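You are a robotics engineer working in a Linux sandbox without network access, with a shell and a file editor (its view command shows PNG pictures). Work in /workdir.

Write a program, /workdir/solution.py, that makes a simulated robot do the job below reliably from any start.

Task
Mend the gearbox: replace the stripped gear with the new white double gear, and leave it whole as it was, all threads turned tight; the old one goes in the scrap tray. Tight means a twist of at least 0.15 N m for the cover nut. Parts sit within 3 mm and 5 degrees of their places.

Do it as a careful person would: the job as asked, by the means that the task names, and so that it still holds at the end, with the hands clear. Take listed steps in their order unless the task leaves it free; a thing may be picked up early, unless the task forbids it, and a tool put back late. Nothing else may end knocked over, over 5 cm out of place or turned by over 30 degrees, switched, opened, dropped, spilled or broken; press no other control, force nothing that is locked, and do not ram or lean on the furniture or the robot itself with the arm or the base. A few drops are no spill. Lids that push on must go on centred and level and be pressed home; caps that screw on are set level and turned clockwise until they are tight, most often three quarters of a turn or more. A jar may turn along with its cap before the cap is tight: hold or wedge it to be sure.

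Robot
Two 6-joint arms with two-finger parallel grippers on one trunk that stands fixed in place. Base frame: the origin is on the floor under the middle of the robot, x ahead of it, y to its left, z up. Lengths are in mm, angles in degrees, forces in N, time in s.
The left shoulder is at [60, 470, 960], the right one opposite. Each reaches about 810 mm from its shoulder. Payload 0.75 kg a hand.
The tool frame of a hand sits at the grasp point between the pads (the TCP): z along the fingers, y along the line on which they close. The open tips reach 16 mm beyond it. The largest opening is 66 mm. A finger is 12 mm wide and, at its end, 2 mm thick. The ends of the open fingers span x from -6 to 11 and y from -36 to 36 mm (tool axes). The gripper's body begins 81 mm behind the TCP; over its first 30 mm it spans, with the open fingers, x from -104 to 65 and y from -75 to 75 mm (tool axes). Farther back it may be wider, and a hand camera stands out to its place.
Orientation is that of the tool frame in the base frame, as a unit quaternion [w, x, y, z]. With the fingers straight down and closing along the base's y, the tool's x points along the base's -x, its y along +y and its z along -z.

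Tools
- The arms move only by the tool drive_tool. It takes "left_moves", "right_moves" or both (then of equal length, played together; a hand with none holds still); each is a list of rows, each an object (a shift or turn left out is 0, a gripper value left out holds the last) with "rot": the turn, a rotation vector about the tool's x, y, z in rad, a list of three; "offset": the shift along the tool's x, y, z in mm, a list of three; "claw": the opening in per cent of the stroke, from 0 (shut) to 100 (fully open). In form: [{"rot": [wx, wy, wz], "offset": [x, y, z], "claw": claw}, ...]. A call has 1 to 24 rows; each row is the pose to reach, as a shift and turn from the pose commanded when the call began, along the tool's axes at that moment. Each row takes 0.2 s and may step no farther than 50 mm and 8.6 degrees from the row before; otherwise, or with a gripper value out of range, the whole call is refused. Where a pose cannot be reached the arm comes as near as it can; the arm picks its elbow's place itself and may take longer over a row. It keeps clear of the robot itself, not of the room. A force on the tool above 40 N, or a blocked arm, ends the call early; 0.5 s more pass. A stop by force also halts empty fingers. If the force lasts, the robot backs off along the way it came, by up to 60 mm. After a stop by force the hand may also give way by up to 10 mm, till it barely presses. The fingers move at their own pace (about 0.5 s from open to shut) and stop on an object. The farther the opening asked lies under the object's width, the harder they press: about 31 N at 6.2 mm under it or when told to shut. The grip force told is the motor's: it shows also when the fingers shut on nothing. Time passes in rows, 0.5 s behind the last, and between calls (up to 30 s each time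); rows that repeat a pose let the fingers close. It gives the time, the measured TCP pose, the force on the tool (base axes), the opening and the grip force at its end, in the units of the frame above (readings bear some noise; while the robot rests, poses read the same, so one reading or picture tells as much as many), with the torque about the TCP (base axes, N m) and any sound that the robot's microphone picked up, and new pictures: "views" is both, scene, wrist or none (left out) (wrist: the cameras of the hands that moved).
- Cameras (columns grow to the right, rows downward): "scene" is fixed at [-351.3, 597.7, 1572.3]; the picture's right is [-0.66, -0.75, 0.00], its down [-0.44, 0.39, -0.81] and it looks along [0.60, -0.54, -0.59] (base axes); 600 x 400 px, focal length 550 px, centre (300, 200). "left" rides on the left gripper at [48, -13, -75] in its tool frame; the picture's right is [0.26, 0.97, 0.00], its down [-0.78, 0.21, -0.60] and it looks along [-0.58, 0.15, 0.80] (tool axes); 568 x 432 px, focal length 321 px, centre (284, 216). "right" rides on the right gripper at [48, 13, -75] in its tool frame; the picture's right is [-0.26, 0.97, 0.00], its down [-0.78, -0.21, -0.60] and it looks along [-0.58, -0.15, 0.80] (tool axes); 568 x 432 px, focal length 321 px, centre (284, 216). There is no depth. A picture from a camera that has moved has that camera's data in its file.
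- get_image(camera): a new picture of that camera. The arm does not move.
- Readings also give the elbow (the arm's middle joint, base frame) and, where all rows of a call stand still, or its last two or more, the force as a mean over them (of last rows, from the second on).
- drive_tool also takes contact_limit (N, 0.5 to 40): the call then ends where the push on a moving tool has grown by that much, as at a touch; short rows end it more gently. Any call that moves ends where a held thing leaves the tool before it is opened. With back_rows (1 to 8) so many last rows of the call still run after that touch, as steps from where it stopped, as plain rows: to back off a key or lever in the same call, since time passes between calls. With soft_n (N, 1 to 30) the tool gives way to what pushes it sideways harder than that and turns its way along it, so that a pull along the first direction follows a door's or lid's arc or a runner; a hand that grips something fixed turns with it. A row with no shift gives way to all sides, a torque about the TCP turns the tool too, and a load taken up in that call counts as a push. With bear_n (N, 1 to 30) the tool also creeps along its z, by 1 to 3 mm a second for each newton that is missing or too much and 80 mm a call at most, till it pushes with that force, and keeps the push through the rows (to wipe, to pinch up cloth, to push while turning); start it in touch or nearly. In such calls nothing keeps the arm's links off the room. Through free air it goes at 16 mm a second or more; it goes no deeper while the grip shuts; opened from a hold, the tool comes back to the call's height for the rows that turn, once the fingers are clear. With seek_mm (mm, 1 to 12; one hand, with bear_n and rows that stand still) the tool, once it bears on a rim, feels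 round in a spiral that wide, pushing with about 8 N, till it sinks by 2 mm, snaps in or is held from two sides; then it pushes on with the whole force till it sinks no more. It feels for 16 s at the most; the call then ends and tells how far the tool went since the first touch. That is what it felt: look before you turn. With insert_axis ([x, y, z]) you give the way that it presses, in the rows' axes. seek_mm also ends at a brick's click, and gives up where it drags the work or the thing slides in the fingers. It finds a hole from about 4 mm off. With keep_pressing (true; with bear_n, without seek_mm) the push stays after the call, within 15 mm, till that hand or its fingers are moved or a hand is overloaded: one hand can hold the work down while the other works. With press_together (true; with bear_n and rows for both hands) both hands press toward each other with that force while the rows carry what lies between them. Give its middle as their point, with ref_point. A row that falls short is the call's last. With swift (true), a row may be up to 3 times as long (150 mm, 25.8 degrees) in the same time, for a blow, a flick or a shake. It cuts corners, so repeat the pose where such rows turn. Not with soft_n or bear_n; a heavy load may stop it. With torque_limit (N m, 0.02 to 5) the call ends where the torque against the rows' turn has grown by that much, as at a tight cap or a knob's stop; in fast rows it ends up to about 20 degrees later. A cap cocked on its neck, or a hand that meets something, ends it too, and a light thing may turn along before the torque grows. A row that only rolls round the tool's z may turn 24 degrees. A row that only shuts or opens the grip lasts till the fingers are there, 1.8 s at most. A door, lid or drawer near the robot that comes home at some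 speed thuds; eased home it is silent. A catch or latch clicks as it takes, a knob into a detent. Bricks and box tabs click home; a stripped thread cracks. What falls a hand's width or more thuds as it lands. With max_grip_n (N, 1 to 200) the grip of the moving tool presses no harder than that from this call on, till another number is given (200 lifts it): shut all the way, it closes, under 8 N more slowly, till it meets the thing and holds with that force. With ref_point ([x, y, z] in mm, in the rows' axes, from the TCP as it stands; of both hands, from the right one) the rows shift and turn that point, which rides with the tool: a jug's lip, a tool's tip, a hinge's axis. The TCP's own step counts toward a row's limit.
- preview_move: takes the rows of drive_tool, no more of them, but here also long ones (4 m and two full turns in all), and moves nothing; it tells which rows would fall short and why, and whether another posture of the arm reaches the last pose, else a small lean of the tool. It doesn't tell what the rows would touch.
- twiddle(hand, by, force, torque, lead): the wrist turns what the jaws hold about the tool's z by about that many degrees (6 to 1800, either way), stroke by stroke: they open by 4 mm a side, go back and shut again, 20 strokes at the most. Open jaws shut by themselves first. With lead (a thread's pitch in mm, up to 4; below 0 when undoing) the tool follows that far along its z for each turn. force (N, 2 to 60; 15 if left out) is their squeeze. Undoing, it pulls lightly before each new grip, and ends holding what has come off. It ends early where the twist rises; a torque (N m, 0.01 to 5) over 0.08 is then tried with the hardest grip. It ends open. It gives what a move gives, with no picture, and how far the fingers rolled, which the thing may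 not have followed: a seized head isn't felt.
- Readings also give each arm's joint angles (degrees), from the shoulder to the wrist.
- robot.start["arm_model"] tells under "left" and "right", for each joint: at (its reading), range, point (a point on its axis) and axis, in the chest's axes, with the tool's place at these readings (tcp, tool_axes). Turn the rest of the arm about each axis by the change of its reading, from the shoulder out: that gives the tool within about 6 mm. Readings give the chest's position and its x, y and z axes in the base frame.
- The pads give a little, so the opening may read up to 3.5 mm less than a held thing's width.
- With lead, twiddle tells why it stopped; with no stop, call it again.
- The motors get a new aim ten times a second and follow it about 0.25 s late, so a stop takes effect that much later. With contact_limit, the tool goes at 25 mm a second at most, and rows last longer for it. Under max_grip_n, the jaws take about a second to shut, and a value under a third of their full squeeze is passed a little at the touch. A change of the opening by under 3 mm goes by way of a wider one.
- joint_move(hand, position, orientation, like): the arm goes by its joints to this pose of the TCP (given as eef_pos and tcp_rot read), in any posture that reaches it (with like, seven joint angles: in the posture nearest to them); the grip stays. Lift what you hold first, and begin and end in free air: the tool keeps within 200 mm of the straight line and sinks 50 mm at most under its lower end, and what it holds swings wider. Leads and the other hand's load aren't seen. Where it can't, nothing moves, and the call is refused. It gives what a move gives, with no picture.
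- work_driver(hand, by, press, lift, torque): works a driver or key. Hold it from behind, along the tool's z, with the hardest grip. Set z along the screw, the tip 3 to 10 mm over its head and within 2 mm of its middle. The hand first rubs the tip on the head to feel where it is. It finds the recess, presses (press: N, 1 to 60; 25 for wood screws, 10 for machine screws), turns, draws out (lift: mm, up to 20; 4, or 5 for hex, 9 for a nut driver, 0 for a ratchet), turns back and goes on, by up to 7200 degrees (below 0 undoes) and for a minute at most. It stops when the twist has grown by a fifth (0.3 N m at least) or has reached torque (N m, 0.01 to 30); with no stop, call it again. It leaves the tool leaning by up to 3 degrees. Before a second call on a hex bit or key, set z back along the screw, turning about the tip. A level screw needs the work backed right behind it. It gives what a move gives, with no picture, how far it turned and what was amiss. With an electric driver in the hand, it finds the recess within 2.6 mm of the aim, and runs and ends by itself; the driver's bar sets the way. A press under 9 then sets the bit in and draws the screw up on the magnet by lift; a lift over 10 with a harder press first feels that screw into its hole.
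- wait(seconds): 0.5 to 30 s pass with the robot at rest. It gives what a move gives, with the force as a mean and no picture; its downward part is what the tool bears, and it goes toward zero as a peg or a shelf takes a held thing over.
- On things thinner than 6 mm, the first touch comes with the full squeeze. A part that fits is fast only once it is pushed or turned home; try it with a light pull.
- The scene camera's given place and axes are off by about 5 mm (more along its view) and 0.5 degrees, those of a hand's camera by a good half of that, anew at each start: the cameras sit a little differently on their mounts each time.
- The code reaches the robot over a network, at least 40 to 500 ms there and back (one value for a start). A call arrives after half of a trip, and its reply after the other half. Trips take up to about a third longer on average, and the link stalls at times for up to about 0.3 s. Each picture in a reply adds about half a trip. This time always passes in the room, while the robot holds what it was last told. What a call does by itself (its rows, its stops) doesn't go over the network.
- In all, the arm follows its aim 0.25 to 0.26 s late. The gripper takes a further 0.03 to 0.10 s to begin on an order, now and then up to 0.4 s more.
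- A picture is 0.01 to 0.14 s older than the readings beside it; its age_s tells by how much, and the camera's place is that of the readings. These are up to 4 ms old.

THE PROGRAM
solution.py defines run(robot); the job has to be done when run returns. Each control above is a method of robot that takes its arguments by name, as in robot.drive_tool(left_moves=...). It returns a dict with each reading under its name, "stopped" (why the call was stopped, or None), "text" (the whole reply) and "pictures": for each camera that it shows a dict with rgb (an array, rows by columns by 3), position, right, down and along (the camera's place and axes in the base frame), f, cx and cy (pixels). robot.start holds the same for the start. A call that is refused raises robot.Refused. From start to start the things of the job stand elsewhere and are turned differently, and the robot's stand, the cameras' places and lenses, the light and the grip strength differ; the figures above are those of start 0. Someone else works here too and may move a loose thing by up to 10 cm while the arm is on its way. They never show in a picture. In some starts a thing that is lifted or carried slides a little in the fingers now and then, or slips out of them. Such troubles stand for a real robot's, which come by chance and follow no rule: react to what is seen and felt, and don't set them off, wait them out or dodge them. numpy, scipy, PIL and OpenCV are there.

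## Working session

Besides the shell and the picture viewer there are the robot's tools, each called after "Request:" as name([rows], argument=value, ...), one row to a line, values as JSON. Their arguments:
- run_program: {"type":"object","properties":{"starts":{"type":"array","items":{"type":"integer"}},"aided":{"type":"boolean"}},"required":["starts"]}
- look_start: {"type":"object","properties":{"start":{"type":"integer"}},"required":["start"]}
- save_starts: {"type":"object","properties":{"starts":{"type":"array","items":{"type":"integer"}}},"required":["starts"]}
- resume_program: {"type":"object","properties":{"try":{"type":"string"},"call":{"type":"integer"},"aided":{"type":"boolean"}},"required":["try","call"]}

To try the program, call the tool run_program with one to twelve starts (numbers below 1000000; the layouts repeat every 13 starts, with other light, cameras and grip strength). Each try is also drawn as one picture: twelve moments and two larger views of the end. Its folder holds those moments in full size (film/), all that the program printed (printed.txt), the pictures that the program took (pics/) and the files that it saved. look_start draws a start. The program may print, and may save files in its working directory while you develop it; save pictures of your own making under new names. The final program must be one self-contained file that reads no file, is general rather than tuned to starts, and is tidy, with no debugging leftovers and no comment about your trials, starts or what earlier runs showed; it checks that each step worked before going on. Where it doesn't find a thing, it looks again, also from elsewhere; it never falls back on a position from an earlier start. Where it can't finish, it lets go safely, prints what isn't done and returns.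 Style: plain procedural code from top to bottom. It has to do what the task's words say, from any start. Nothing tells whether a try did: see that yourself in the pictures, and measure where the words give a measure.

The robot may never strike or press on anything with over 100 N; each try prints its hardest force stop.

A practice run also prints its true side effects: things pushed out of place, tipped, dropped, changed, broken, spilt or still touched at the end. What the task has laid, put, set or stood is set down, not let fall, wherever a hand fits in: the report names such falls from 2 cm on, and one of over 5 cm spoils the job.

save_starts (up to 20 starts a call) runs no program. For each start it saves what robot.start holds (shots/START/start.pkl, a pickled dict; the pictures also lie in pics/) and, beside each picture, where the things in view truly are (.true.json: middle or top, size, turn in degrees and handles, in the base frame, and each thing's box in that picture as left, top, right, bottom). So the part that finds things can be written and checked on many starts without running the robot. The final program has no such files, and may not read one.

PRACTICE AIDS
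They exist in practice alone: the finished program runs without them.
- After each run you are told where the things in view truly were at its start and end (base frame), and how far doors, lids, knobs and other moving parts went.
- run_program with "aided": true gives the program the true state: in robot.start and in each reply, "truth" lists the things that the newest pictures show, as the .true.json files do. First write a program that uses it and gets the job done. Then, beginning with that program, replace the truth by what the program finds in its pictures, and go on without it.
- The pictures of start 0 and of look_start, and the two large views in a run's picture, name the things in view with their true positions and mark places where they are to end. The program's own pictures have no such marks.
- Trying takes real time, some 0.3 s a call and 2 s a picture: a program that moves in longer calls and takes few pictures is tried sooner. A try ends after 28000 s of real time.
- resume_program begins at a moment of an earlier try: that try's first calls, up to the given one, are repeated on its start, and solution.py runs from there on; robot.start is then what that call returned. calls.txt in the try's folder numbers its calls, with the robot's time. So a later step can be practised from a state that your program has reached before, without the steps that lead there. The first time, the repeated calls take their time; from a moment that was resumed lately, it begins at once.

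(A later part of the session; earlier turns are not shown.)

Request:
run_program(starts=[140,142,146,147,148,149,162,163,164,165], aided=true)

```text
start 140: the program ran to its end; ended at 548 s after 336 calls; force stops 0; side effects: none; picture: runs/038_start140/film.png
truly, at the start (base frame, mm): gearbox frame middle [428.0, -7.0, 769.0], turned -57.0 degrees; pinion middle [404.0, 30.0, 772.0], turned -57.0 degrees; white double gear middle [402.0, -180.0, 737.0], turned 54.0 degrees; blue gear middle [445.0, -34.0, 789.0], turned -57.0 degrees; gearbox cover middle [428.0, -7.0, 806.0], turned -57.0 degrees; cover nut middle [387.0, 57.0, 817.0], turned -57.0 degrees; cover nut middle [469.0, -71.0, 817.0], turned -57.0 degrees; stripped gear middle [426.0, -2.0, 783.0], turned -57.0 degrees; scrap tray top [403.0, 199.0, 724.0], turned -111.0 degrees; scrap tray middle [403.0, 199.0, 734.0], turned -111.0 degrees; insulated screwdriver middle [544.0, -183.0, 726.0], turned 180.0 degrees; short link middle [589.0, -191.0, 728.0], turned -110.0 degrees; circuit board middle [570.0, -340.0, 726.0], turned -85.0 degrees; test probe middle [554.0, 190.0, 726.0], turned -90.0 degrees
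truly, at the end (base frame, mm): gearbox frame middle [425.0, -9.0, 769.0], turned -60.0 degrees; pinion middle [403.0, 30.0, 772.0], turned -60.0 degrees; white double gear middle [398.0, -190.0, 737.0], turned 62.0 degrees; blue gear middle [441.0, -36.0, 789.0], turned -15.0 degrees; gearbox cover middle [425.0, -8.0, 806.0], turned -60.0 degrees; cover nut middle [313.0, 138.0, 727.0], turned -77.0 degrees; cover nut middle [348.0, -125.0, 727.0], turned -86.0 degrees; stripped gear middle [423.0, -3.0, 783.0], turned -62.0 degrees; scrap tray top [403.0, 199.0, 724.0], turned -111.0 degrees; long link middle [597.0, -20.0, 728.0], turned -82.0 degrees; insulated screwdriver middle [544.0, -183.0, 726.0], turned 180.0 degrees; scrap tray middle [403.0, 199.0, 734.0], turned -111.0 degrees; red meter lead middle [640.0, 35.0, 726.0]; test probe middle [554.0, 190.0, 726.0], turned -90.0 degrees; short link middle [589.0, -191.0, 728.0], turned -110.0 degrees; USB cable middle [662.0, 221.0, 735.0]
truly, parts that move: printed wheel turns from 0 (shut) to 360 (open) degrees: 0 at the start, 0 to 0 on the way, 0 at the end; speed knob turns from 0 (shut) to 270 (open) degrees: 0 at the start, 0 to 0 on the way, 0 at the end; space bar slides from 0 (shut) to 2 (open) mm: -0 at the start, -0 to -0 on the way, -0 at the end; enter key slides from 0 (shut) to 2 (open) mm: -0 at the start, -0 to -0 on the way, -0 at the end
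Once more: the cover was let go
Once more: the blue gear was let go
Once more: the cover was let go
Once more: the cover is not where it was

start 142: the program ran to its end; ended at 575 s after 262 calls; force stops 0; side effects: none; picture: runs/038_start142/film.png
truly, at the start (base frame, mm): gearbox frame middle [379.0, 59.0, 769.0], turned -65.0 degrees; pinion middle [361.0, 99.0, 772.0], turned -65.0 degrees; white double gear middle [333.0, -137.0, 737.0], turned -110.0 degrees; blue gear middle [393.0, 30.0, 789.0], turned -65.0 degrees; gearbox cover middle [379.0, 59.0, 806.0], turned -65.0 degrees; cover nut middle [347.0, 128.0, 817.0], turned -65.0 degrees; cover nut middle [411.0, -10.0, 817.0], turned -65.0 degrees; stripped gear middle [378.0, 65.0, 783.0], turned -65.0 degrees; scrap tray top [380.0, 242.0, 724.0], turned -72.0 degrees; scrap tray middle [380.0, 242.0, 734.0], turned -72.0 degrees; test probe middle [554.0, 290.0, 726.0], turned -90.0 degrees; printed wheel middle [572.0, 398.0, 760.0], turned to 0.0 degrees (shut 0.0, open 360.0); insulated screwdriver middle [544.0, -83.0, 726.0], turned 180.0 degrees; long link middle [597.0, 80.0, 728.0], turned -82.0 degrees; red meter lead middle [640.0, 135.0, 726.0]
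truly, at the end (base frame, mm): gearbox frame middle [373.0, 59.0, 769.0], turned -79.0 degrees; pinion middle [364.0, 103.0, 772.0], turned -80.0 degrees; white double gear middle [333.0, -137.0, 737.0], turned -110.0 degrees; blue gear middle [460.0, 132.0, 735.0], turned -96.0 degrees; gearbox cover middle [393.0, 226.0, 752.0], turned -39.0 degrees; cover nut middle [461.0, 192.0, 727.0], turned -85.0 degrees; cover nut middle [400.0, -133.0, 727.0], turned -103.0 degrees; stripped gear middle [373.0, 65.0, 783.0], turned -78.0 degrees; scrap tray top [379.0, 242.0, 724.0], turned -72.0 degrees; scrap tray middle [379.0, 242.0, 734.0], turned -72.0 degrees; test probe middle [554.0, 290.0, 726.0], turned -90.0 degrees; printed wheel middle [572.0, 398.0, 760.0], turned to 0.0 degrees (shut 0.0, open 360.0); long link middle [597.0, 80.0, 728.0], turned -82.0 degrees; motor test rig middle [572.0, 470.0, 751.0], turned -90.0 degrees; red meter lead middle [640.0, 135.0, 726.0]; USB cable middle [662.0, 321.0, 735.0]
truly, parts that move: printed wheel turns from 0 (shut) to 360 (open) degrees: 0 at the start, 0 to 0 on the way, 0 at the end; speed knob turns from 0 (shut) to 270 (open) degrees: 0 at the start, 0 to 0 on the way, 0 at the end; space bar slides from 0 (shut) to 2 (open) mm: -0 at the start, -0 to -0 on the way, -0 at the end
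Once more: the cover was let go
Once more: the blue gear was let go
Once more: the blue gear is nowhere to be seen
Once more: the blue gear is nowhere to be seen
Once more: the blue gear is nowhere to be seen
Stopped: the blue gear is nowhere to be seen

start 146: the program ran to its end; ended at 422 s after 213 calls; force stops 0; side effects: none; picture: runs/038_start146/film.png
truly, at the start (base frame, mm): gearbox frame middle [434.0, -48.0, 769.0], turned -88.0 degrees; pinion middle [432.0, -4.0, 772.0], turned -88.0 degrees; white double gear middle [311.0, -82.0, 737.0], turned -177.0 degrees; blue gear middle [435.0, -80.0, 789.0], turned -88.0 degrees; gearbox cover middle [434.0, -48.0, 806.0], turned -88.0 degrees; cover nut middle [431.0, 28.0, 817.0], turned -88.0 degrees; cover nut middle [436.0, -124.0, 817.0], turned -88.0 degrees; stripped gear middle [435.0, -42.0, 783.0], turned -88.0 degrees; scrap tray top [321.0, 159.0, 724.0], turned -89.0 degrees; scrap tray middle [321.0, 159.0, 734.0], turned -89.0 degrees; insulated screwdriver middle [494.0, -233.0, 726.0], turned 180.0 degrees; test probe middle [504.0, 140.0, 726.0], turned -90.0 degrees; printed wheel middle [522.0, 248.0, 760.0], turned to 0.0 degrees (shut 0.0, open 360.0); short link middle [539.0, -241.0, 728.0], turned -110.0 degrees; circuit board middle [520.0, -390.0, 726.0], turned -85.0 degrees; long link middle [547.0, -70.0, 728.0], turned -82.0 degrees
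truly, at the end (base frame, mm): gearbox frame middle [432.0, -38.0, 769.0], turned -87.0 degrees; pinion middle [430.0, 6.0, 772.0], turned -87.0 degrees; white double gear middle [305.0, -83.0, 737.0], turned -176.0 degrees; blue gear middle [433.0, -70.0, 789.0], turned -87.0 degrees; gearbox cover middle [344.0, -63.0, 730.0], turned -82.0 degrees; cover nut middle [310.0, 73.0, 727.0], turned -109.0 degrees; cover nut middle [318.0, -151.0, 727.0], turned -99.0 degrees; stripped gear middle [433.0, -32.0, 783.0], turned -87.0 degrees; scrap tray top [321.0, 159.0, 724.0], turned -89.0 degrees; insulated screwdriver middle [494.0, -233.0, 726.0], turned 180.0 degrees; long link middle [547.0, -70.0, 728.0], turned -82.0 degrees; scrap tray middle [321.0, 159.0, 734.0], turned -89.0 degrees; short link middle [539.0, -241.0, 728.0], turned -110.0 degrees; speed knob middle [509.0, 382.0, 752.0], turned to 0.0 degrees (shut 0.0, open 270.0); red meter lead middle [590.0, -15.0, 726.0]; test probe middle [504.0, 140.0, 726.0], turned -90.0 degrees
truly, parts that move: printed wheel turns from 0 (shut) to 360 (open) degrees: 0 at the start, 0 to 0 on the way, 0 at the end; speed knob turns from 0 (shut) to 270 (open) degrees: 0 at the start, 0 to 0 on the way, 0 at the end; meter dial turns from 0 (shut) to 270 (open) degrees: 0 at the start, 0 to 0 on the way, 0 at the end; test button slides from 0 (shut) to 2 (open) mm: -0 at the start, -0 to -0 on the way, -0 at the end; space bar slides from 0 (shut) to 2 (open) mm: -0 at the start, -0 to -0 on the way, -0 at the end
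Once more: the cover was let go
Once more: the cover is not where it was
Once more: the cover is not where it was
Once more: the cover is not where it was
Stopped: the cover is not where it was

start 147: the program ran to its end; ended at 521 s after 260 calls; force stops 0; side effects: none; picture: runs/038_start147/film.png
truly, at the start (base frame, mm): gearbox frame middle [313.0, 184.0, 769.0], turned -108.0 degrees; pinion middle [327.0, 226.0, 772.0], turned -108.0 degrees; white double gear middle [291.0, -39.0, 737.0], turned 156.0 degrees; blue gear middle [303.0, 153.0, 789.0], turned -108.0 degrees; gearbox cover middle [313.0, 184.0, 806.0], turned -108.0 degrees; cover nut middle [336.0, 256.0, 817.0], turned -108.0 degrees; cover nut middle [290.0, 111.0, 817.0], turned -108.0 degrees; stripped gear middle [316.0, 189.0, 783.0], turned -108.0 degrees; scrap tray top [342.0, 367.0, 724.0], turned -80.0 degrees; printed wheel middle [472.0, 498.0, 760.0], turned to 0.0 degrees (shut 0.0, open 360.0); insulated screwdriver middle [444.0, 17.0, 726.0], turned 180.0 degrees; scrap tray middle [342.0, 367.0, 734.0], turned -80.0 degrees; test probe middle [454.0, 390.0, 726.0], turned -90.0 degrees; short link middle [489.0, 9.0, 728.0], turned -110.0 degrees; motor test rig middle [472.0, 570.0, 751.0], turned -90.0 degrees; speed knob middle [459.0, 632.0, 752.0], turned to 0.0 degrees (shut 0.0, open 270.0)
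truly, at the end (base frame, mm): gearbox frame middle [314.0, 183.0, 769.0], turned -109.0 degrees; pinion middle [328.0, 224.0, 772.0], turned -109.0 degrees; white double gear middle [291.0, -39.0, 737.0], turned 156.0 degrees; blue gear middle [408.0, 73.0, 735.0], turned -103.0 degrees; gearbox cover middle [250.0, 343.0, 724.0], turned -70.0 degrees; cover nut middle [432.0, 180.0, 727.0], turned -115.0 degrees; cover nut middle [412.0, 132.0, 727.0], turned -120.0 degrees; stripped gear middle [317.0, 188.0, 783.0], turned -109.0 degrees; scrap tray top [342.0, 367.0, 724.0], turned -80.0 degrees; scrap tray middle [342.0, 367.0, 734.0], turned -80.0 degrees; long link middle [497.0, 180.0, 728.0], turned -82.0 degrees; insulated screwdriver middle [445.0, 19.0, 726.0], turned 144.0 degrees; test probe middle [454.0, 390.0, 726.0], turned -90.0 degrees; red meter lead middle [540.0, 235.0, 726.0]; short link middle [489.0, 9.0, 728.0], turned -110.0 degrees; spray button middle [640.0, -480.0, 844.0], slid to -0.0 (shut 0.0, open 6.0)
truly, parts that move: printed wheel turns from 0 (shut) to 360 (open) degrees: 0 at the start, 0 to 0 on the way, 0 at the end; speed knob turns from 0 (shut) to 270 (open) degrees: 0 at the start, 0 to 0 on the way, 0 at the end; spray button slides from 0 (shut) to 6 (open) mm: -0 at the start, -0 to -0 on the way, -0 at the end; space bar slides from 0 (shut) to 2 (open) mm: -0 at the start, -0 to -0 on the way, -0 at the end; enter key slides from 0 (shut) to 2 (open) mm: -0 at the start, -0 to -0 on the way, -0 at the end
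Once more: the cover was let go
Once more: the blue gear was let go
Once more: the blue gear is nowhere to be seen
Once more: the blue gear is nowhere to be seen
Once more: the blue gear is nowhere to be seen
Stopped: the blue gear is nowhere to be seen

start 148: the program ran to its end; ended at 429 s after 240 calls; force stops 0; side effects: none; picture: runs/038_start148/film.png
truly, at the start (base frame, mm): gearbox frame middle [411.0, 13.0, 769.0], turned -109.0 degrees; pinion middle [425.0, 54.0, 772.0], turned -109.0 degrees; white double gear middle [399.0, -136.0, 737.0], turned -167.0 degrees; blue gear middle [400.0, -18.0, 789.0], turned -109.0 degrees; gearbox cover middle [411.0, 13.0, 806.0], turned -109.0 degrees; cover nut middle [435.0, 84.0, 817.0], turned -109.0 degrees; cover nut middle [386.0, -59.0, 817.0], turned -109.0 degrees; stripped gear middle [414.0, 18.0, 783.0], turned -109.0 degrees; scrap tray top [464.0, 198.0, 724.0], turned -92.0 degrees; scrap tray middle [464.0, 198.0, 734.0], turned -92.0 degrees; test probe middle [554.0, 190.0, 726.0], turned -90.0 degrees; printed wheel middle [572.0, 298.0, 760.0], turned to 0.0 degrees (shut 0.0, open 360.0); insulated screwdriver middle [544.0, -183.0, 726.0], turned 180.0 degrees; short link middle [589.0, -191.0, 728.0], turned -110.0 degrees; long link middle [597.0, -20.0, 728.0], turned -82.0 degrees; motor test rig middle [572.0, 370.0, 751.0], turned -90.0 degrees
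truly, at the end (base frame, mm): gearbox frame middle [402.0, 17.0, 769.0], turned -106.0 degrees; pinion middle [415.0, 60.0, 772.0], turned -106.0 degrees; white double gear middle [396.0, -141.0, 737.0], turned -170.0 degrees; blue gear middle [410.0, -98.0, 738.0], turned -78.0 degrees; gearbox cover middle [354.0, 336.0, 724.0], turned -107.0 degrees; cover nut middle [366.0, 195.0, 727.0], turned -122.0 degrees; cover nut middle [346.0, -174.0, 727.0], turned -129.0 degrees; stripped gear middle [405.0, 23.0, 783.0], turned -107.0 degrees; scrap tray top [464.0, 198.0, 724.0], turned -92.0 degrees; insulated screwdriver middle [544.0, -183.0, 726.0], turned 180.0 degrees; long link middle [597.0, -20.0, 728.0], turned -82.0 degrees; short link middle [589.0, -191.0, 728.0], turned -110.0 degrees; red meter lead middle [640.0, 35.0, 726.0]; scrap tray middle [464.0, 198.0, 734.0], turned -92.0 degrees; circuit board middle [570.0, -340.0, 726.0], turned -85.0 degrees; test probe middle [554.0, 190.0, 726.0], turned -90.0 degrees
truly, parts that move: printed wheel turns from 0 (shut) to 360 (open) degrees: 0 at the start, 0 to 0 on the way, 0 at the end; speed knob turns from 0 (shut) to 270 (open) degrees: 0 at the start, 0 to 0 on the way, 0 at the end; meter dial turns from 0 (shut) to 270 (open) degrees: 0 at the start, 0 to 0 on the way, 0 at the end; enter key slides from 0 (shut) to 2 (open) mm: -0 at the start, -0 to -0 on the way, -0 at the end
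Once more: the cover was let go
Once more: the blue gear was let go
Once more: the right arm could not go on: something is in the way
Once more: the right arm could not go on: something is in the way
Once more: the right arm could not go on: something is in the way
Stopped: the right arm could not go on: something is in the way

start 149: the program ran to its end; ended at 504 s after 358 calls; force stops 0; side effects: none; picture: runs/038_start149/film.png
truly, at the start (base frame, mm): gearbox frame middle [390.0, 20.0, 769.0], turned -84.0 degrees; pinion middle [385.0, 63.0, 772.0], turned -84.0 degrees; white double gear middle [319.0, -145.0, 737.0], turned 126.0 degrees; blue gear middle [393.0, -12.0, 789.0], turned -84.0 degrees; gearbox cover middle [390.0, 20.0, 806.0], turned -84.0 degrees; cover nut middle [381.0, 95.0, 817.0], turned -84.0 degrees; cover nut middle [398.0, -56.0, 817.0], turned -84.0 degrees; stripped gear middle [390.0, 26.0, 783.0], turned -84.0 degrees; scrap tray top [379.0, 215.0, 724.0], turned -77.0 degrees; insulated screwdriver middle [494.0, -133.0, 726.0], turned 180.0 degrees; scrap tray middle [379.0, 215.0, 734.0], turned -77.0 degrees; short link middle [539.0, -141.0, 728.0], turned -110.0 degrees; circuit board middle [520.0, -290.0, 726.0], turned -85.0 degrees; long link middle [547.0, 30.0, 728.0], turned -82.0 degrees; test probe middle [504.0, 240.0, 726.0], turned -90.0 degrees
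truly, at the end (base frame, mm): gearbox frame middle [393.0, 31.0, 769.0], turned -72.0 degrees; pinion middle [380.0, 73.0, 772.0], turned -54.0 degrees; white double gear middle [319.0, -145.0, 737.0], turned 126.0 degrees; blue gear middle [403.0, 0.0, 789.0], turned -26.0 degrees; gearbox cover middle [393.0, 30.0, 806.0], turned -72.0 degrees; cover nut middle [289.0, 196.0, 727.0], turned -98.0 degrees; cover nut middle [396.0, -162.0, 727.0], turned -98.0 degrees; stripped gear middle [392.0, 37.0, 783.0], turned -82.0 degrees; long link middle [547.0, 30.0, 728.0], turned -82.0 degrees; insulated screwdriver middle [494.0, -133.0, 726.0], turned 180.0 degrees; scrap tray middle [379.0, 215.0, 734.0], turned -77.0 degrees; red meter lead middle [590.0, 85.0, 726.0]; short link middle [539.0, -141.0, 728.0], turned -110.0 degrees; test probe middle [504.0, 240.0, 726.0], turned -90.0 degrees; USB cable middle [612.0, 271.0, 735.0]; space bar middle [726.0, 31.0, 739.0], slid to -0.0 (shut 0.0, open 2.0)
truly, parts that move: printed wheel turns from 0 (shut) to 360 (open) degrees: 0 at the start, 0 to 0 on the way, 0 at the end; speed knob turns from 0 (shut) to 270 (open) degrees: 0 at the start, 0 to 0 on the way, 0 at the end; space bar slides from 0 (shut) to 2 (open) mm: -0 at the start, -0 to -0 on the way, -0 at the end; enter key slides from 0 (shut) to 2 (open) mm: -0 at the start, -0 to -0 on the way, -0 at the end; meter dial turns from 0 (shut) to 270 (open) degrees: 0 at the start, 0 to 0 on the way, 0 at the end; direction switch turns from -25 (shut) to 25 (open) degrees: -0 at the start, -0 to -0 on the way, -0 at the end
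Once more: the cover was let go
Once more: the blue gear was let go
Once more: the cover was let go

start 162: the program ran to its end; ended at 536 s after 312 calls; force stops 0; side effects: none; picture: runs/038_start162/film.png
truly, at the start (base frame, mm): gearbox frame middle [390.0, 20.0, 769.0], turned -84.0 degrees; pinion middle [385.0, 63.0, 772.0], turned -84.0 degrees; white double gear middle [319.0, -145.0, 737.0], turned 126.0 degrees; blue gear middle [393.0, -12.0, 789.0], turned -84.0 degrees; gearbox cover middle [390.0, 20.0, 806.0], turned -84.0 degrees; cover nut middle [381.0, 95.0, 817.0], turned -84.0 degrees; cover nut middle [398.0, -56.0, 817.0], turned -84.0 degrees; stripped gear middle [390.0, 26.0, 783.0], turned -84.0 degrees; scrap tray top [379.0, 215.0, 724.0], turned -77.0 degrees; scrap tray middle [379.0, 215.0, 734.0], turned -77.0 degrees; insulated screwdriver middle [494.0, -133.0, 726.0], turned 180.0 degrees; test probe middle [504.0, 240.0, 726.0], turned -90.0 degrees; short link middle [539.0, -141.0, 728.0], turned -110.0 degrees; long link middle [547.0, 30.0, 728.0], turned -82.0 degrees; circuit board middle [520.0, -290.0, 726.0], turned -85.0 degrees; printed wheel middle [522.0, 348.0, 760.0], turned to 0.0 degrees (shut 0.0, open 360.0)
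truly, at the end (base frame, mm): gearbox frame middle [386.0, 17.0, 769.0], turned -85.0 degrees; pinion middle [382.0, 61.0, 772.0], turned -119.0 degrees; white double gear middle [318.0, -146.0, 737.0], turned 127.0 degrees; blue gear middle [389.0, -14.0, 789.0], turned 5.0 degrees; gearbox cover middle [387.0, 17.0, 806.0], turned -85.0 degrees; cover nut middle [398.0, -179.0, 727.0], turned -125.0 degrees; stripped gear middle [386.0, 24.0, 783.0], turned -71.0 degrees; insulated screwdriver middle [494.0, -133.0, 726.0], turned 180.0 degrees; long link middle [547.0, 30.0, 728.0], turned -82.0 degrees; red meter lead middle [588.0, 84.0, 726.0]; short link middle [539.0, -141.0, 728.0], turned -110.0 degrees; circuit board middle [520.0, -290.0, 726.0], turned -85.0 degrees; printed wheel middle [522.0, 348.0, 760.0], turned to 0.0 degrees (shut 0.0, open 360.0); laptop middle [749.0, -1.0, 729.0], turned -97.0 degrees; cross screwdriver middle [630.0, -330.0, 735.0], turned -86.0 degrees
truly, parts that move: printed wheel turns from 0 (shut) to 360 (open) degrees: 0 at the start, 0 to 0 on the way, 0 at the end; speed knob turns from 0 (shut) to 270 (open) degrees: 0 at the start, 0 to 0 on the way, 0 at the end; space bar slides from 0 (shut) to 2 (open) mm: -0 at the start, -0 to -0 on the way, -0 at the end; meter dial turns from 0 (shut) to 270 (open) degrees: 0 at the start, 0 to 0 on the way, 0 at the end; enter key slides from 0 (shut) to 2 (open) mm: -0 at the start, -0 to -0 on the way, -0 at the end; test button slides from 0 (shut) to 2 (open) mm: -0 at the start, -0 to -0 on the way, -0 at the end; direction switch turns from -25 (shut) to 25 (open) degrees: -0 at the start, -0 to -0 on the way, -0 at the end
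Once more: the cover was let go
Once more: the blue gear was let go
Once more: the blue gear was let go
Once more: the cover was let go

start 163: the program ran to its end; ended at 361 s after 257 calls; force stops 0; side effects: none; picture: runs/038_start163/film.png
truly, at the start (base frame, mm): gearbox frame middle [465.0, -133.0, 769.0], turned -129.0 degrees; pinion middle [492.0, -99.0, 772.0], turned -129.0 degrees; white double gear middle [325.0, -222.0, 737.0], turned -180.0 degrees; blue gear middle [444.0, -158.0, 789.0], turned -129.0 degrees; gearbox cover middle [465.0, -133.0, 806.0], turned -129.0 degrees; cover nut middle [513.0, -74.0, 817.0], turned -129.0 degrees; cover nut middle [416.0, -192.0, 817.0], turned -129.0 degrees; stripped gear middle [469.0, -129.0, 783.0], turned -129.0 degrees; scrap tray top [583.0, 58.0, 724.0], turned -158.0 degrees; scrap tray middle [583.0, 58.0, 734.0], turned -158.0 degrees; insulated screwdriver middle [432.0, -337.0, 726.0], turned 135.0 degrees; short link middle [458.0, -375.0, 728.0], turned -155.0 degrees; long link middle [585.0, -260.0, 728.0], turned -127.0 degrees; circuit board middle [339.0, -467.0, 726.0], turned -130.0 degrees; red meter lead middle [654.0, -251.0, 726.0]; test probe middle [703.0, -81.0, 726.0], turned -135.0 degrees
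truly, at the end (base frame, mm): gearbox frame middle [431.0, -161.0, 769.0], turned -121.0 degrees; pinion middle [454.0, -123.0, 772.0], turned -122.0 degrees; white double gear middle [325.0, -222.0, 737.0], turned -180.0 degrees; blue gear middle [468.0, -268.0, 732.0], turned -95.0 degrees; gearbox cover middle [327.0, -110.0, 724.0], turned -128.0 degrees; cover nut middle [344.0, -154.0, 727.0], turned -151.0 degrees; cover nut middle [352.0, -342.0, 727.0], turned -148.0 degrees; stripped gear middle [435.0, -156.0, 783.0], turned -121.0 degrees; scrap tray top [583.0, 58.0, 724.0], turned -158.0 degrees; insulated screwdriver middle [432.0, -337.0, 726.0], turned 135.0 degrees; short link middle [458.0, -375.0, 728.0], turned -155.0 degrees; long link middle [585.0, -260.0, 728.0], turned -127.0 degrees; red meter lead middle [654.0, -251.0, 726.0]; circuit board middle [339.0, -467.0, 726.0], turned -130.0 degrees; space bar middle [712.0, -386.0, 739.0], slid to -0.0 (shut 0.0, open 2.0); enter key middle [621.0, -501.0, 739.0], slid to -0.0 (shut 0.0, open 2.0)
truly, parts that move: printed wheel turns from 0 (shut) to 360 (open) degrees: 0 at the start, 0 to 0 on the way, 0 at the end; enter key slides from 0 (shut) to 2 (open) mm: -0 at the start, -0 to -0 on the way, -0 at the end; space bar slides from 0 (shut) to 2 (open) mm: -0 at the start, -0 to -0 on the way, -0 at the end
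Once more: the cover was let go
Once more: the blue gear was let go
Once more: the fingers missed the blue gear
Once more: the fingers missed the blue gear
Once more: the fingers missed the blue gear
Once more: the fingers missed the blue gear
Stopped: the fingers missed the blue gear

start 164: the program ran to its end; ended at 473 s after 298 calls; force stops 0; side effects: none; picture: runs/038_start164/film.png
truly, at the start (base frame, mm): gearbox frame middle [428.0, -34.0, 769.0], turned -72.0 degrees; pinion middle [415.0, 8.0, 772.0], turned -72.0 degrees; white double gear middle [348.0, -195.0, 737.0], turned -46.0 degrees; blue gear middle [438.0, -65.0, 789.0], turned -72.0 degrees; gearbox cover middle [428.0, -34.0, 806.0], turned -72.0 degrees; cover nut middle [405.0, 38.0, 817.0], turned -72.0 degrees; cover nut middle [452.0, -107.0, 817.0], turned -72.0 degrees; stripped gear middle [428.0, -28.0, 783.0], turned -72.0 degrees; scrap tray top [403.0, 216.0, 724.0], turned -94.0 degrees; scrap tray middle [403.0, 216.0, 734.0], turned -94.0 degrees; test probe middle [554.0, 190.0, 726.0], turned -90.0 degrees; insulated screwdriver middle [544.0, -183.0, 726.0], turned 180.0 degrees; printed wheel middle [572.0, 298.0, 760.0], turned to 0.0 degrees (shut 0.0, open 360.0); circuit board middle [570.0, -340.0, 726.0], turned -85.0 degrees; short link middle [589.0, -191.0, 728.0], turned -110.0 degrees; long link middle [597.0, -20.0, 728.0], turned -82.0 degrees
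truly, at the end (base frame, mm): gearbox frame middle [425.0, -36.0, 769.0], turned -75.0 degrees; pinion middle [414.0, 6.0, 772.0], turned -116.0 degrees; white double gear middle [344.0, -198.0, 737.0], turned -48.0 degrees; blue gear middle [433.0, -67.0, 789.0], turned 152.0 degrees; gearbox cover middle [372.0, -114.0, 724.0], turned -64.0 degrees; cover nut middle [323.0, 132.0, 727.0], turned -106.0 degrees; cover nut middle [462.0, -229.0, 727.0], turned -107.0 degrees; stripped gear middle [424.0, -30.0, 783.0], turned -58.0 degrees; scrap tray top [403.0, 216.0, 724.0], turned -94.0 degrees; insulated screwdriver middle [544.0, -183.0, 726.0], turned 180.0 degrees; short link middle [589.0, -191.0, 728.0], turned -110.0 degrees; long link middle [597.0, -20.0, 728.0], turned -82.0 degrees; scrap tray middle [403.0, 216.0, 734.0], turned -94.0 degrees; circuit board middle [570.0, -340.0, 726.0], turned -85.0 degrees; speed knob middle [559.0, 432.0, 752.0], turned to 0.0 degrees (shut 0.0, open 270.0); motor test rig middle [572.0, 370.0, 751.0], turned -90.0 degrees
truly, parts that move: printed wheel turns from 0 (shut) to 360 (open) degrees: 0 at the start, 0 to 0 on the way, 0 at the end; space bar slides from 0 (shut) to 2 (open) mm: -0 at the start, -0 to -0 on the way, -0 at the end; enter key slides from 0 (shut) to 2 (open) mm: -0 at the start, -0 to -0 on the way, -0 at the end; speed knob turns from 0 (shut) to 270 (open) degrees: 0 at the start, 0 to 0 on the way, 0 at the end
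Once more: the cover was let go
Once more: the blue gear was let go
Once more: the cover was let go
Once more: the right arm could not go on: something is in the way
Once more: the cover is not where it was
Once more: the cover is not where it was
Stopped: the cover is not where it was

start 165: the program ran to its end; ended at 491 s after 250 calls; force stops 0; side effects: gb cover on the floor; picture: runs/038_start165/film.png
truly, at the start (base frame, mm): gearbox frame middle [391.0, 83.0, 769.0], turned -85.0 degrees; pinion middle [387.0, 127.0, 772.0], turned -85.0 degrees; white double gear middle [502.0, -66.0, 737.0], turned 22.0 degrees; blue gear middle [393.0, 51.0, 789.0], turned -85.0 degrees; gearbox cover middle [391.0, 83.0, 806.0], turned -85.0 degrees; cover nut middle [385.0, 159.0, 817.0], turned -85.0 degrees; cover nut middle [397.0, 7.0, 817.0], turned -85.0 degrees; stripped gear middle [391.0, 89.0, 783.0], turned -85.0 degrees; scrap tray top [518.0, 169.0, 724.0], turned 176.0 degrees; printed wheel middle [622.0, 348.0, 760.0], turned to 0.0 degrees (shut 0.0, open 360.0); scrap tray middle [518.0, 169.0, 734.0], turned 176.0 degrees; test probe middle [604.0, 240.0, 726.0], turned -90.0 degrees; motor test rig middle [622.0, 420.0, 751.0], turned -90.0 degrees; USB plug middle [698.0, 402.0, 752.0], turned -96.0 degrees; USB cable middle [712.0, 271.0, 735.0]; insulated screwdriver middle [594.0, -133.0, 726.0], turned 180.0 degrees
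truly, at the end (base frame, mm): gearbox frame middle [389.0, 74.0, 769.0], turned -91.0 degrees; pinion middle [390.0, 118.0, 772.0], turned -91.0 degrees; white double gear middle [502.0, -66.0, 737.0], turned 22.0 degrees; blue gear middle [389.0, 42.0, 789.0], turned -90.0 degrees; gearbox cover middle [225.0, 130.0, 41.0], turned 57.0 degrees; cover nut middle [452.0, 258.0, 727.0], turned -106.0 degrees; cover nut middle [377.0, -123.0, 727.0], turned -122.0 degrees; stripped gear middle [390.0, 80.0, 783.0], turned -91.0 degrees; scrap tray top [518.0, 169.0, 724.0], turned 176.0 degrees; scrap tray middle [518.0, 169.0, 734.0], turned 176.0 degrees; test probe middle [604.0, 240.0, 726.0], turned -90.0 degrees; motor test rig middle [622.0, 420.0, 751.0], turned -90.0 degrees
truly, parts that move: printed wheel turns from 0 (shut) to 360 (open) degrees: 0 at the start, 0 to 0 on the way, 0 at the end; speed knob turns from 0 (shut) to 270 (open) degrees: 0 at the start, 0 to 0 on the way, 0 at the end
Once more: the cover was let go
Once more: the cover is nowhere to be seen
Once more: the cover is nowhere to be seen
Once more: the cover is nowhere to be seen
Stopped: the cover is nowhere to be seen
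```

```bash
cd /workdir; ls; ls dev; wc -l dev/*.py; cat dev/mk.sh
```

```text
__pycache__
cache
dev
dev_032
pics
runs
shots
show_truth.py
solution.py
start0
an1.py
an2.py
an3.py
an4.py
an5.py
an6.py
an7.py
anom.py
ba.py
cache_survey.py
core.py
crop.py
crp.py
draw.py
drift.py
ds.py
ev.py
ex1.py
ex10.py
ex11.py
ex12.py
ex13.py
ex14.py
ex15.py
ex16.py
ex2.py
ex3.py
ex4.py
ex5.py
ex6.py
ex7.py
ex8.py
ex9.py
final_032.py
final_037.py
find.py
inject.py
job.py
job016.py
kin.py
lab.py
lags.py
lib0.py
logs.py
maps.py
mk.sh
mock.py
models.py
mont.py
motion.py
motion0.py
moved.py
old013
parks.py
pics138.py
presses.py
resume.py
see.py
see016.py
slides.py
slips.py
solution017.py
solution028.py
st.sh
starts.py
sub.py
t_askew.py
t_fallen.py
t_flip.py
t_flip2.py
t_flip3.py
t_flip4.py
t_foul.py
t_merit.py
tight.py
tight2.py
tr.sh
trace.py
tt.py
v1.py
    11 dev/an1.py
    15 dev/an2.py
    13 dev/an3.py
    39 dev/an4.py
    30 dev/an5.py
    17 dev/an6.py
    27 dev/an7.py
    14 dev/anom.py
    28 dev/ba.py
    12 dev/cache_survey.py
   242 dev/core.py
    15 dev/crop.py
    16 dev/crp.py
    13 dev/draw.py
    25 dev/drift.py
    11 dev/ds.py
    21 dev/ev.py
    28 dev/ex1.py
    27 dev/ex10.py
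    30 dev/ex11.py
    23 dev/ex12.py
    10 dev/ex13.py
    20 dev/ex14.py
    12 dev/ex15.py
    12 dev/ex16.py
    30 dev/ex2.py
    26 dev/ex3.py
    16 dev/ex4.py
    34 dev/ex5.py
    27 dev/ex6.py
    23 dev/ex7.py
   110 dev/ex8.py
    35 dev/ex9.py
  1637 dev/final_032.py
  1728 dev/final_037.py
   156 dev/find.py
    38 dev/inject.py
   675 dev/job.py
   517 dev/job016.py
    24 dev/kin.py
     7 dev/lab.py
    11 dev/lags.py
    39 dev/lib0.py
    17 dev/logs.py
    23 dev/maps.py
   108 dev/mock.py
    90 dev/models.py
    13 dev/mont.py
   306 dev/motion.py
    73 dev/motion0.py
    11 dev/moved.py
    26 dev/parks.py
    18 dev/pics138.py
    12 dev/presses.py
    13 dev/resume.py
   259 dev/see.py
   214 dev/see016.py
    23 dev/slides.py
    24 dev/slips.py
  1556 dev/solution017.py
  1687 dev/solution028.py
    13 dev/starts.py
     6 dev/sub.py
    29 dev/t_askew.py
    17 dev/t_fallen.py
    22 dev/t_flip.py
    16 dev/t_flip2.py
    14 dev/t_flip3.py
    21 dev/t_flip4.py
    10 dev/t_foul.py
    21 dev/t_merit.py
    19 dev/tight.py
    22 dev/tight2.py
    80 dev/trace.py
    19 dev/tt.py
    11 dev/v1.py
 10637 total
#!/bin/sh
cd /workdir; cat dev/core.py dev/models.py dev/find.py dev/motion.py dev/see.py dev/job.py "$@" > solution.py; python -m py_compile solution.py && echo built; python -m pyflakes solution.py 2>/dev/null
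```

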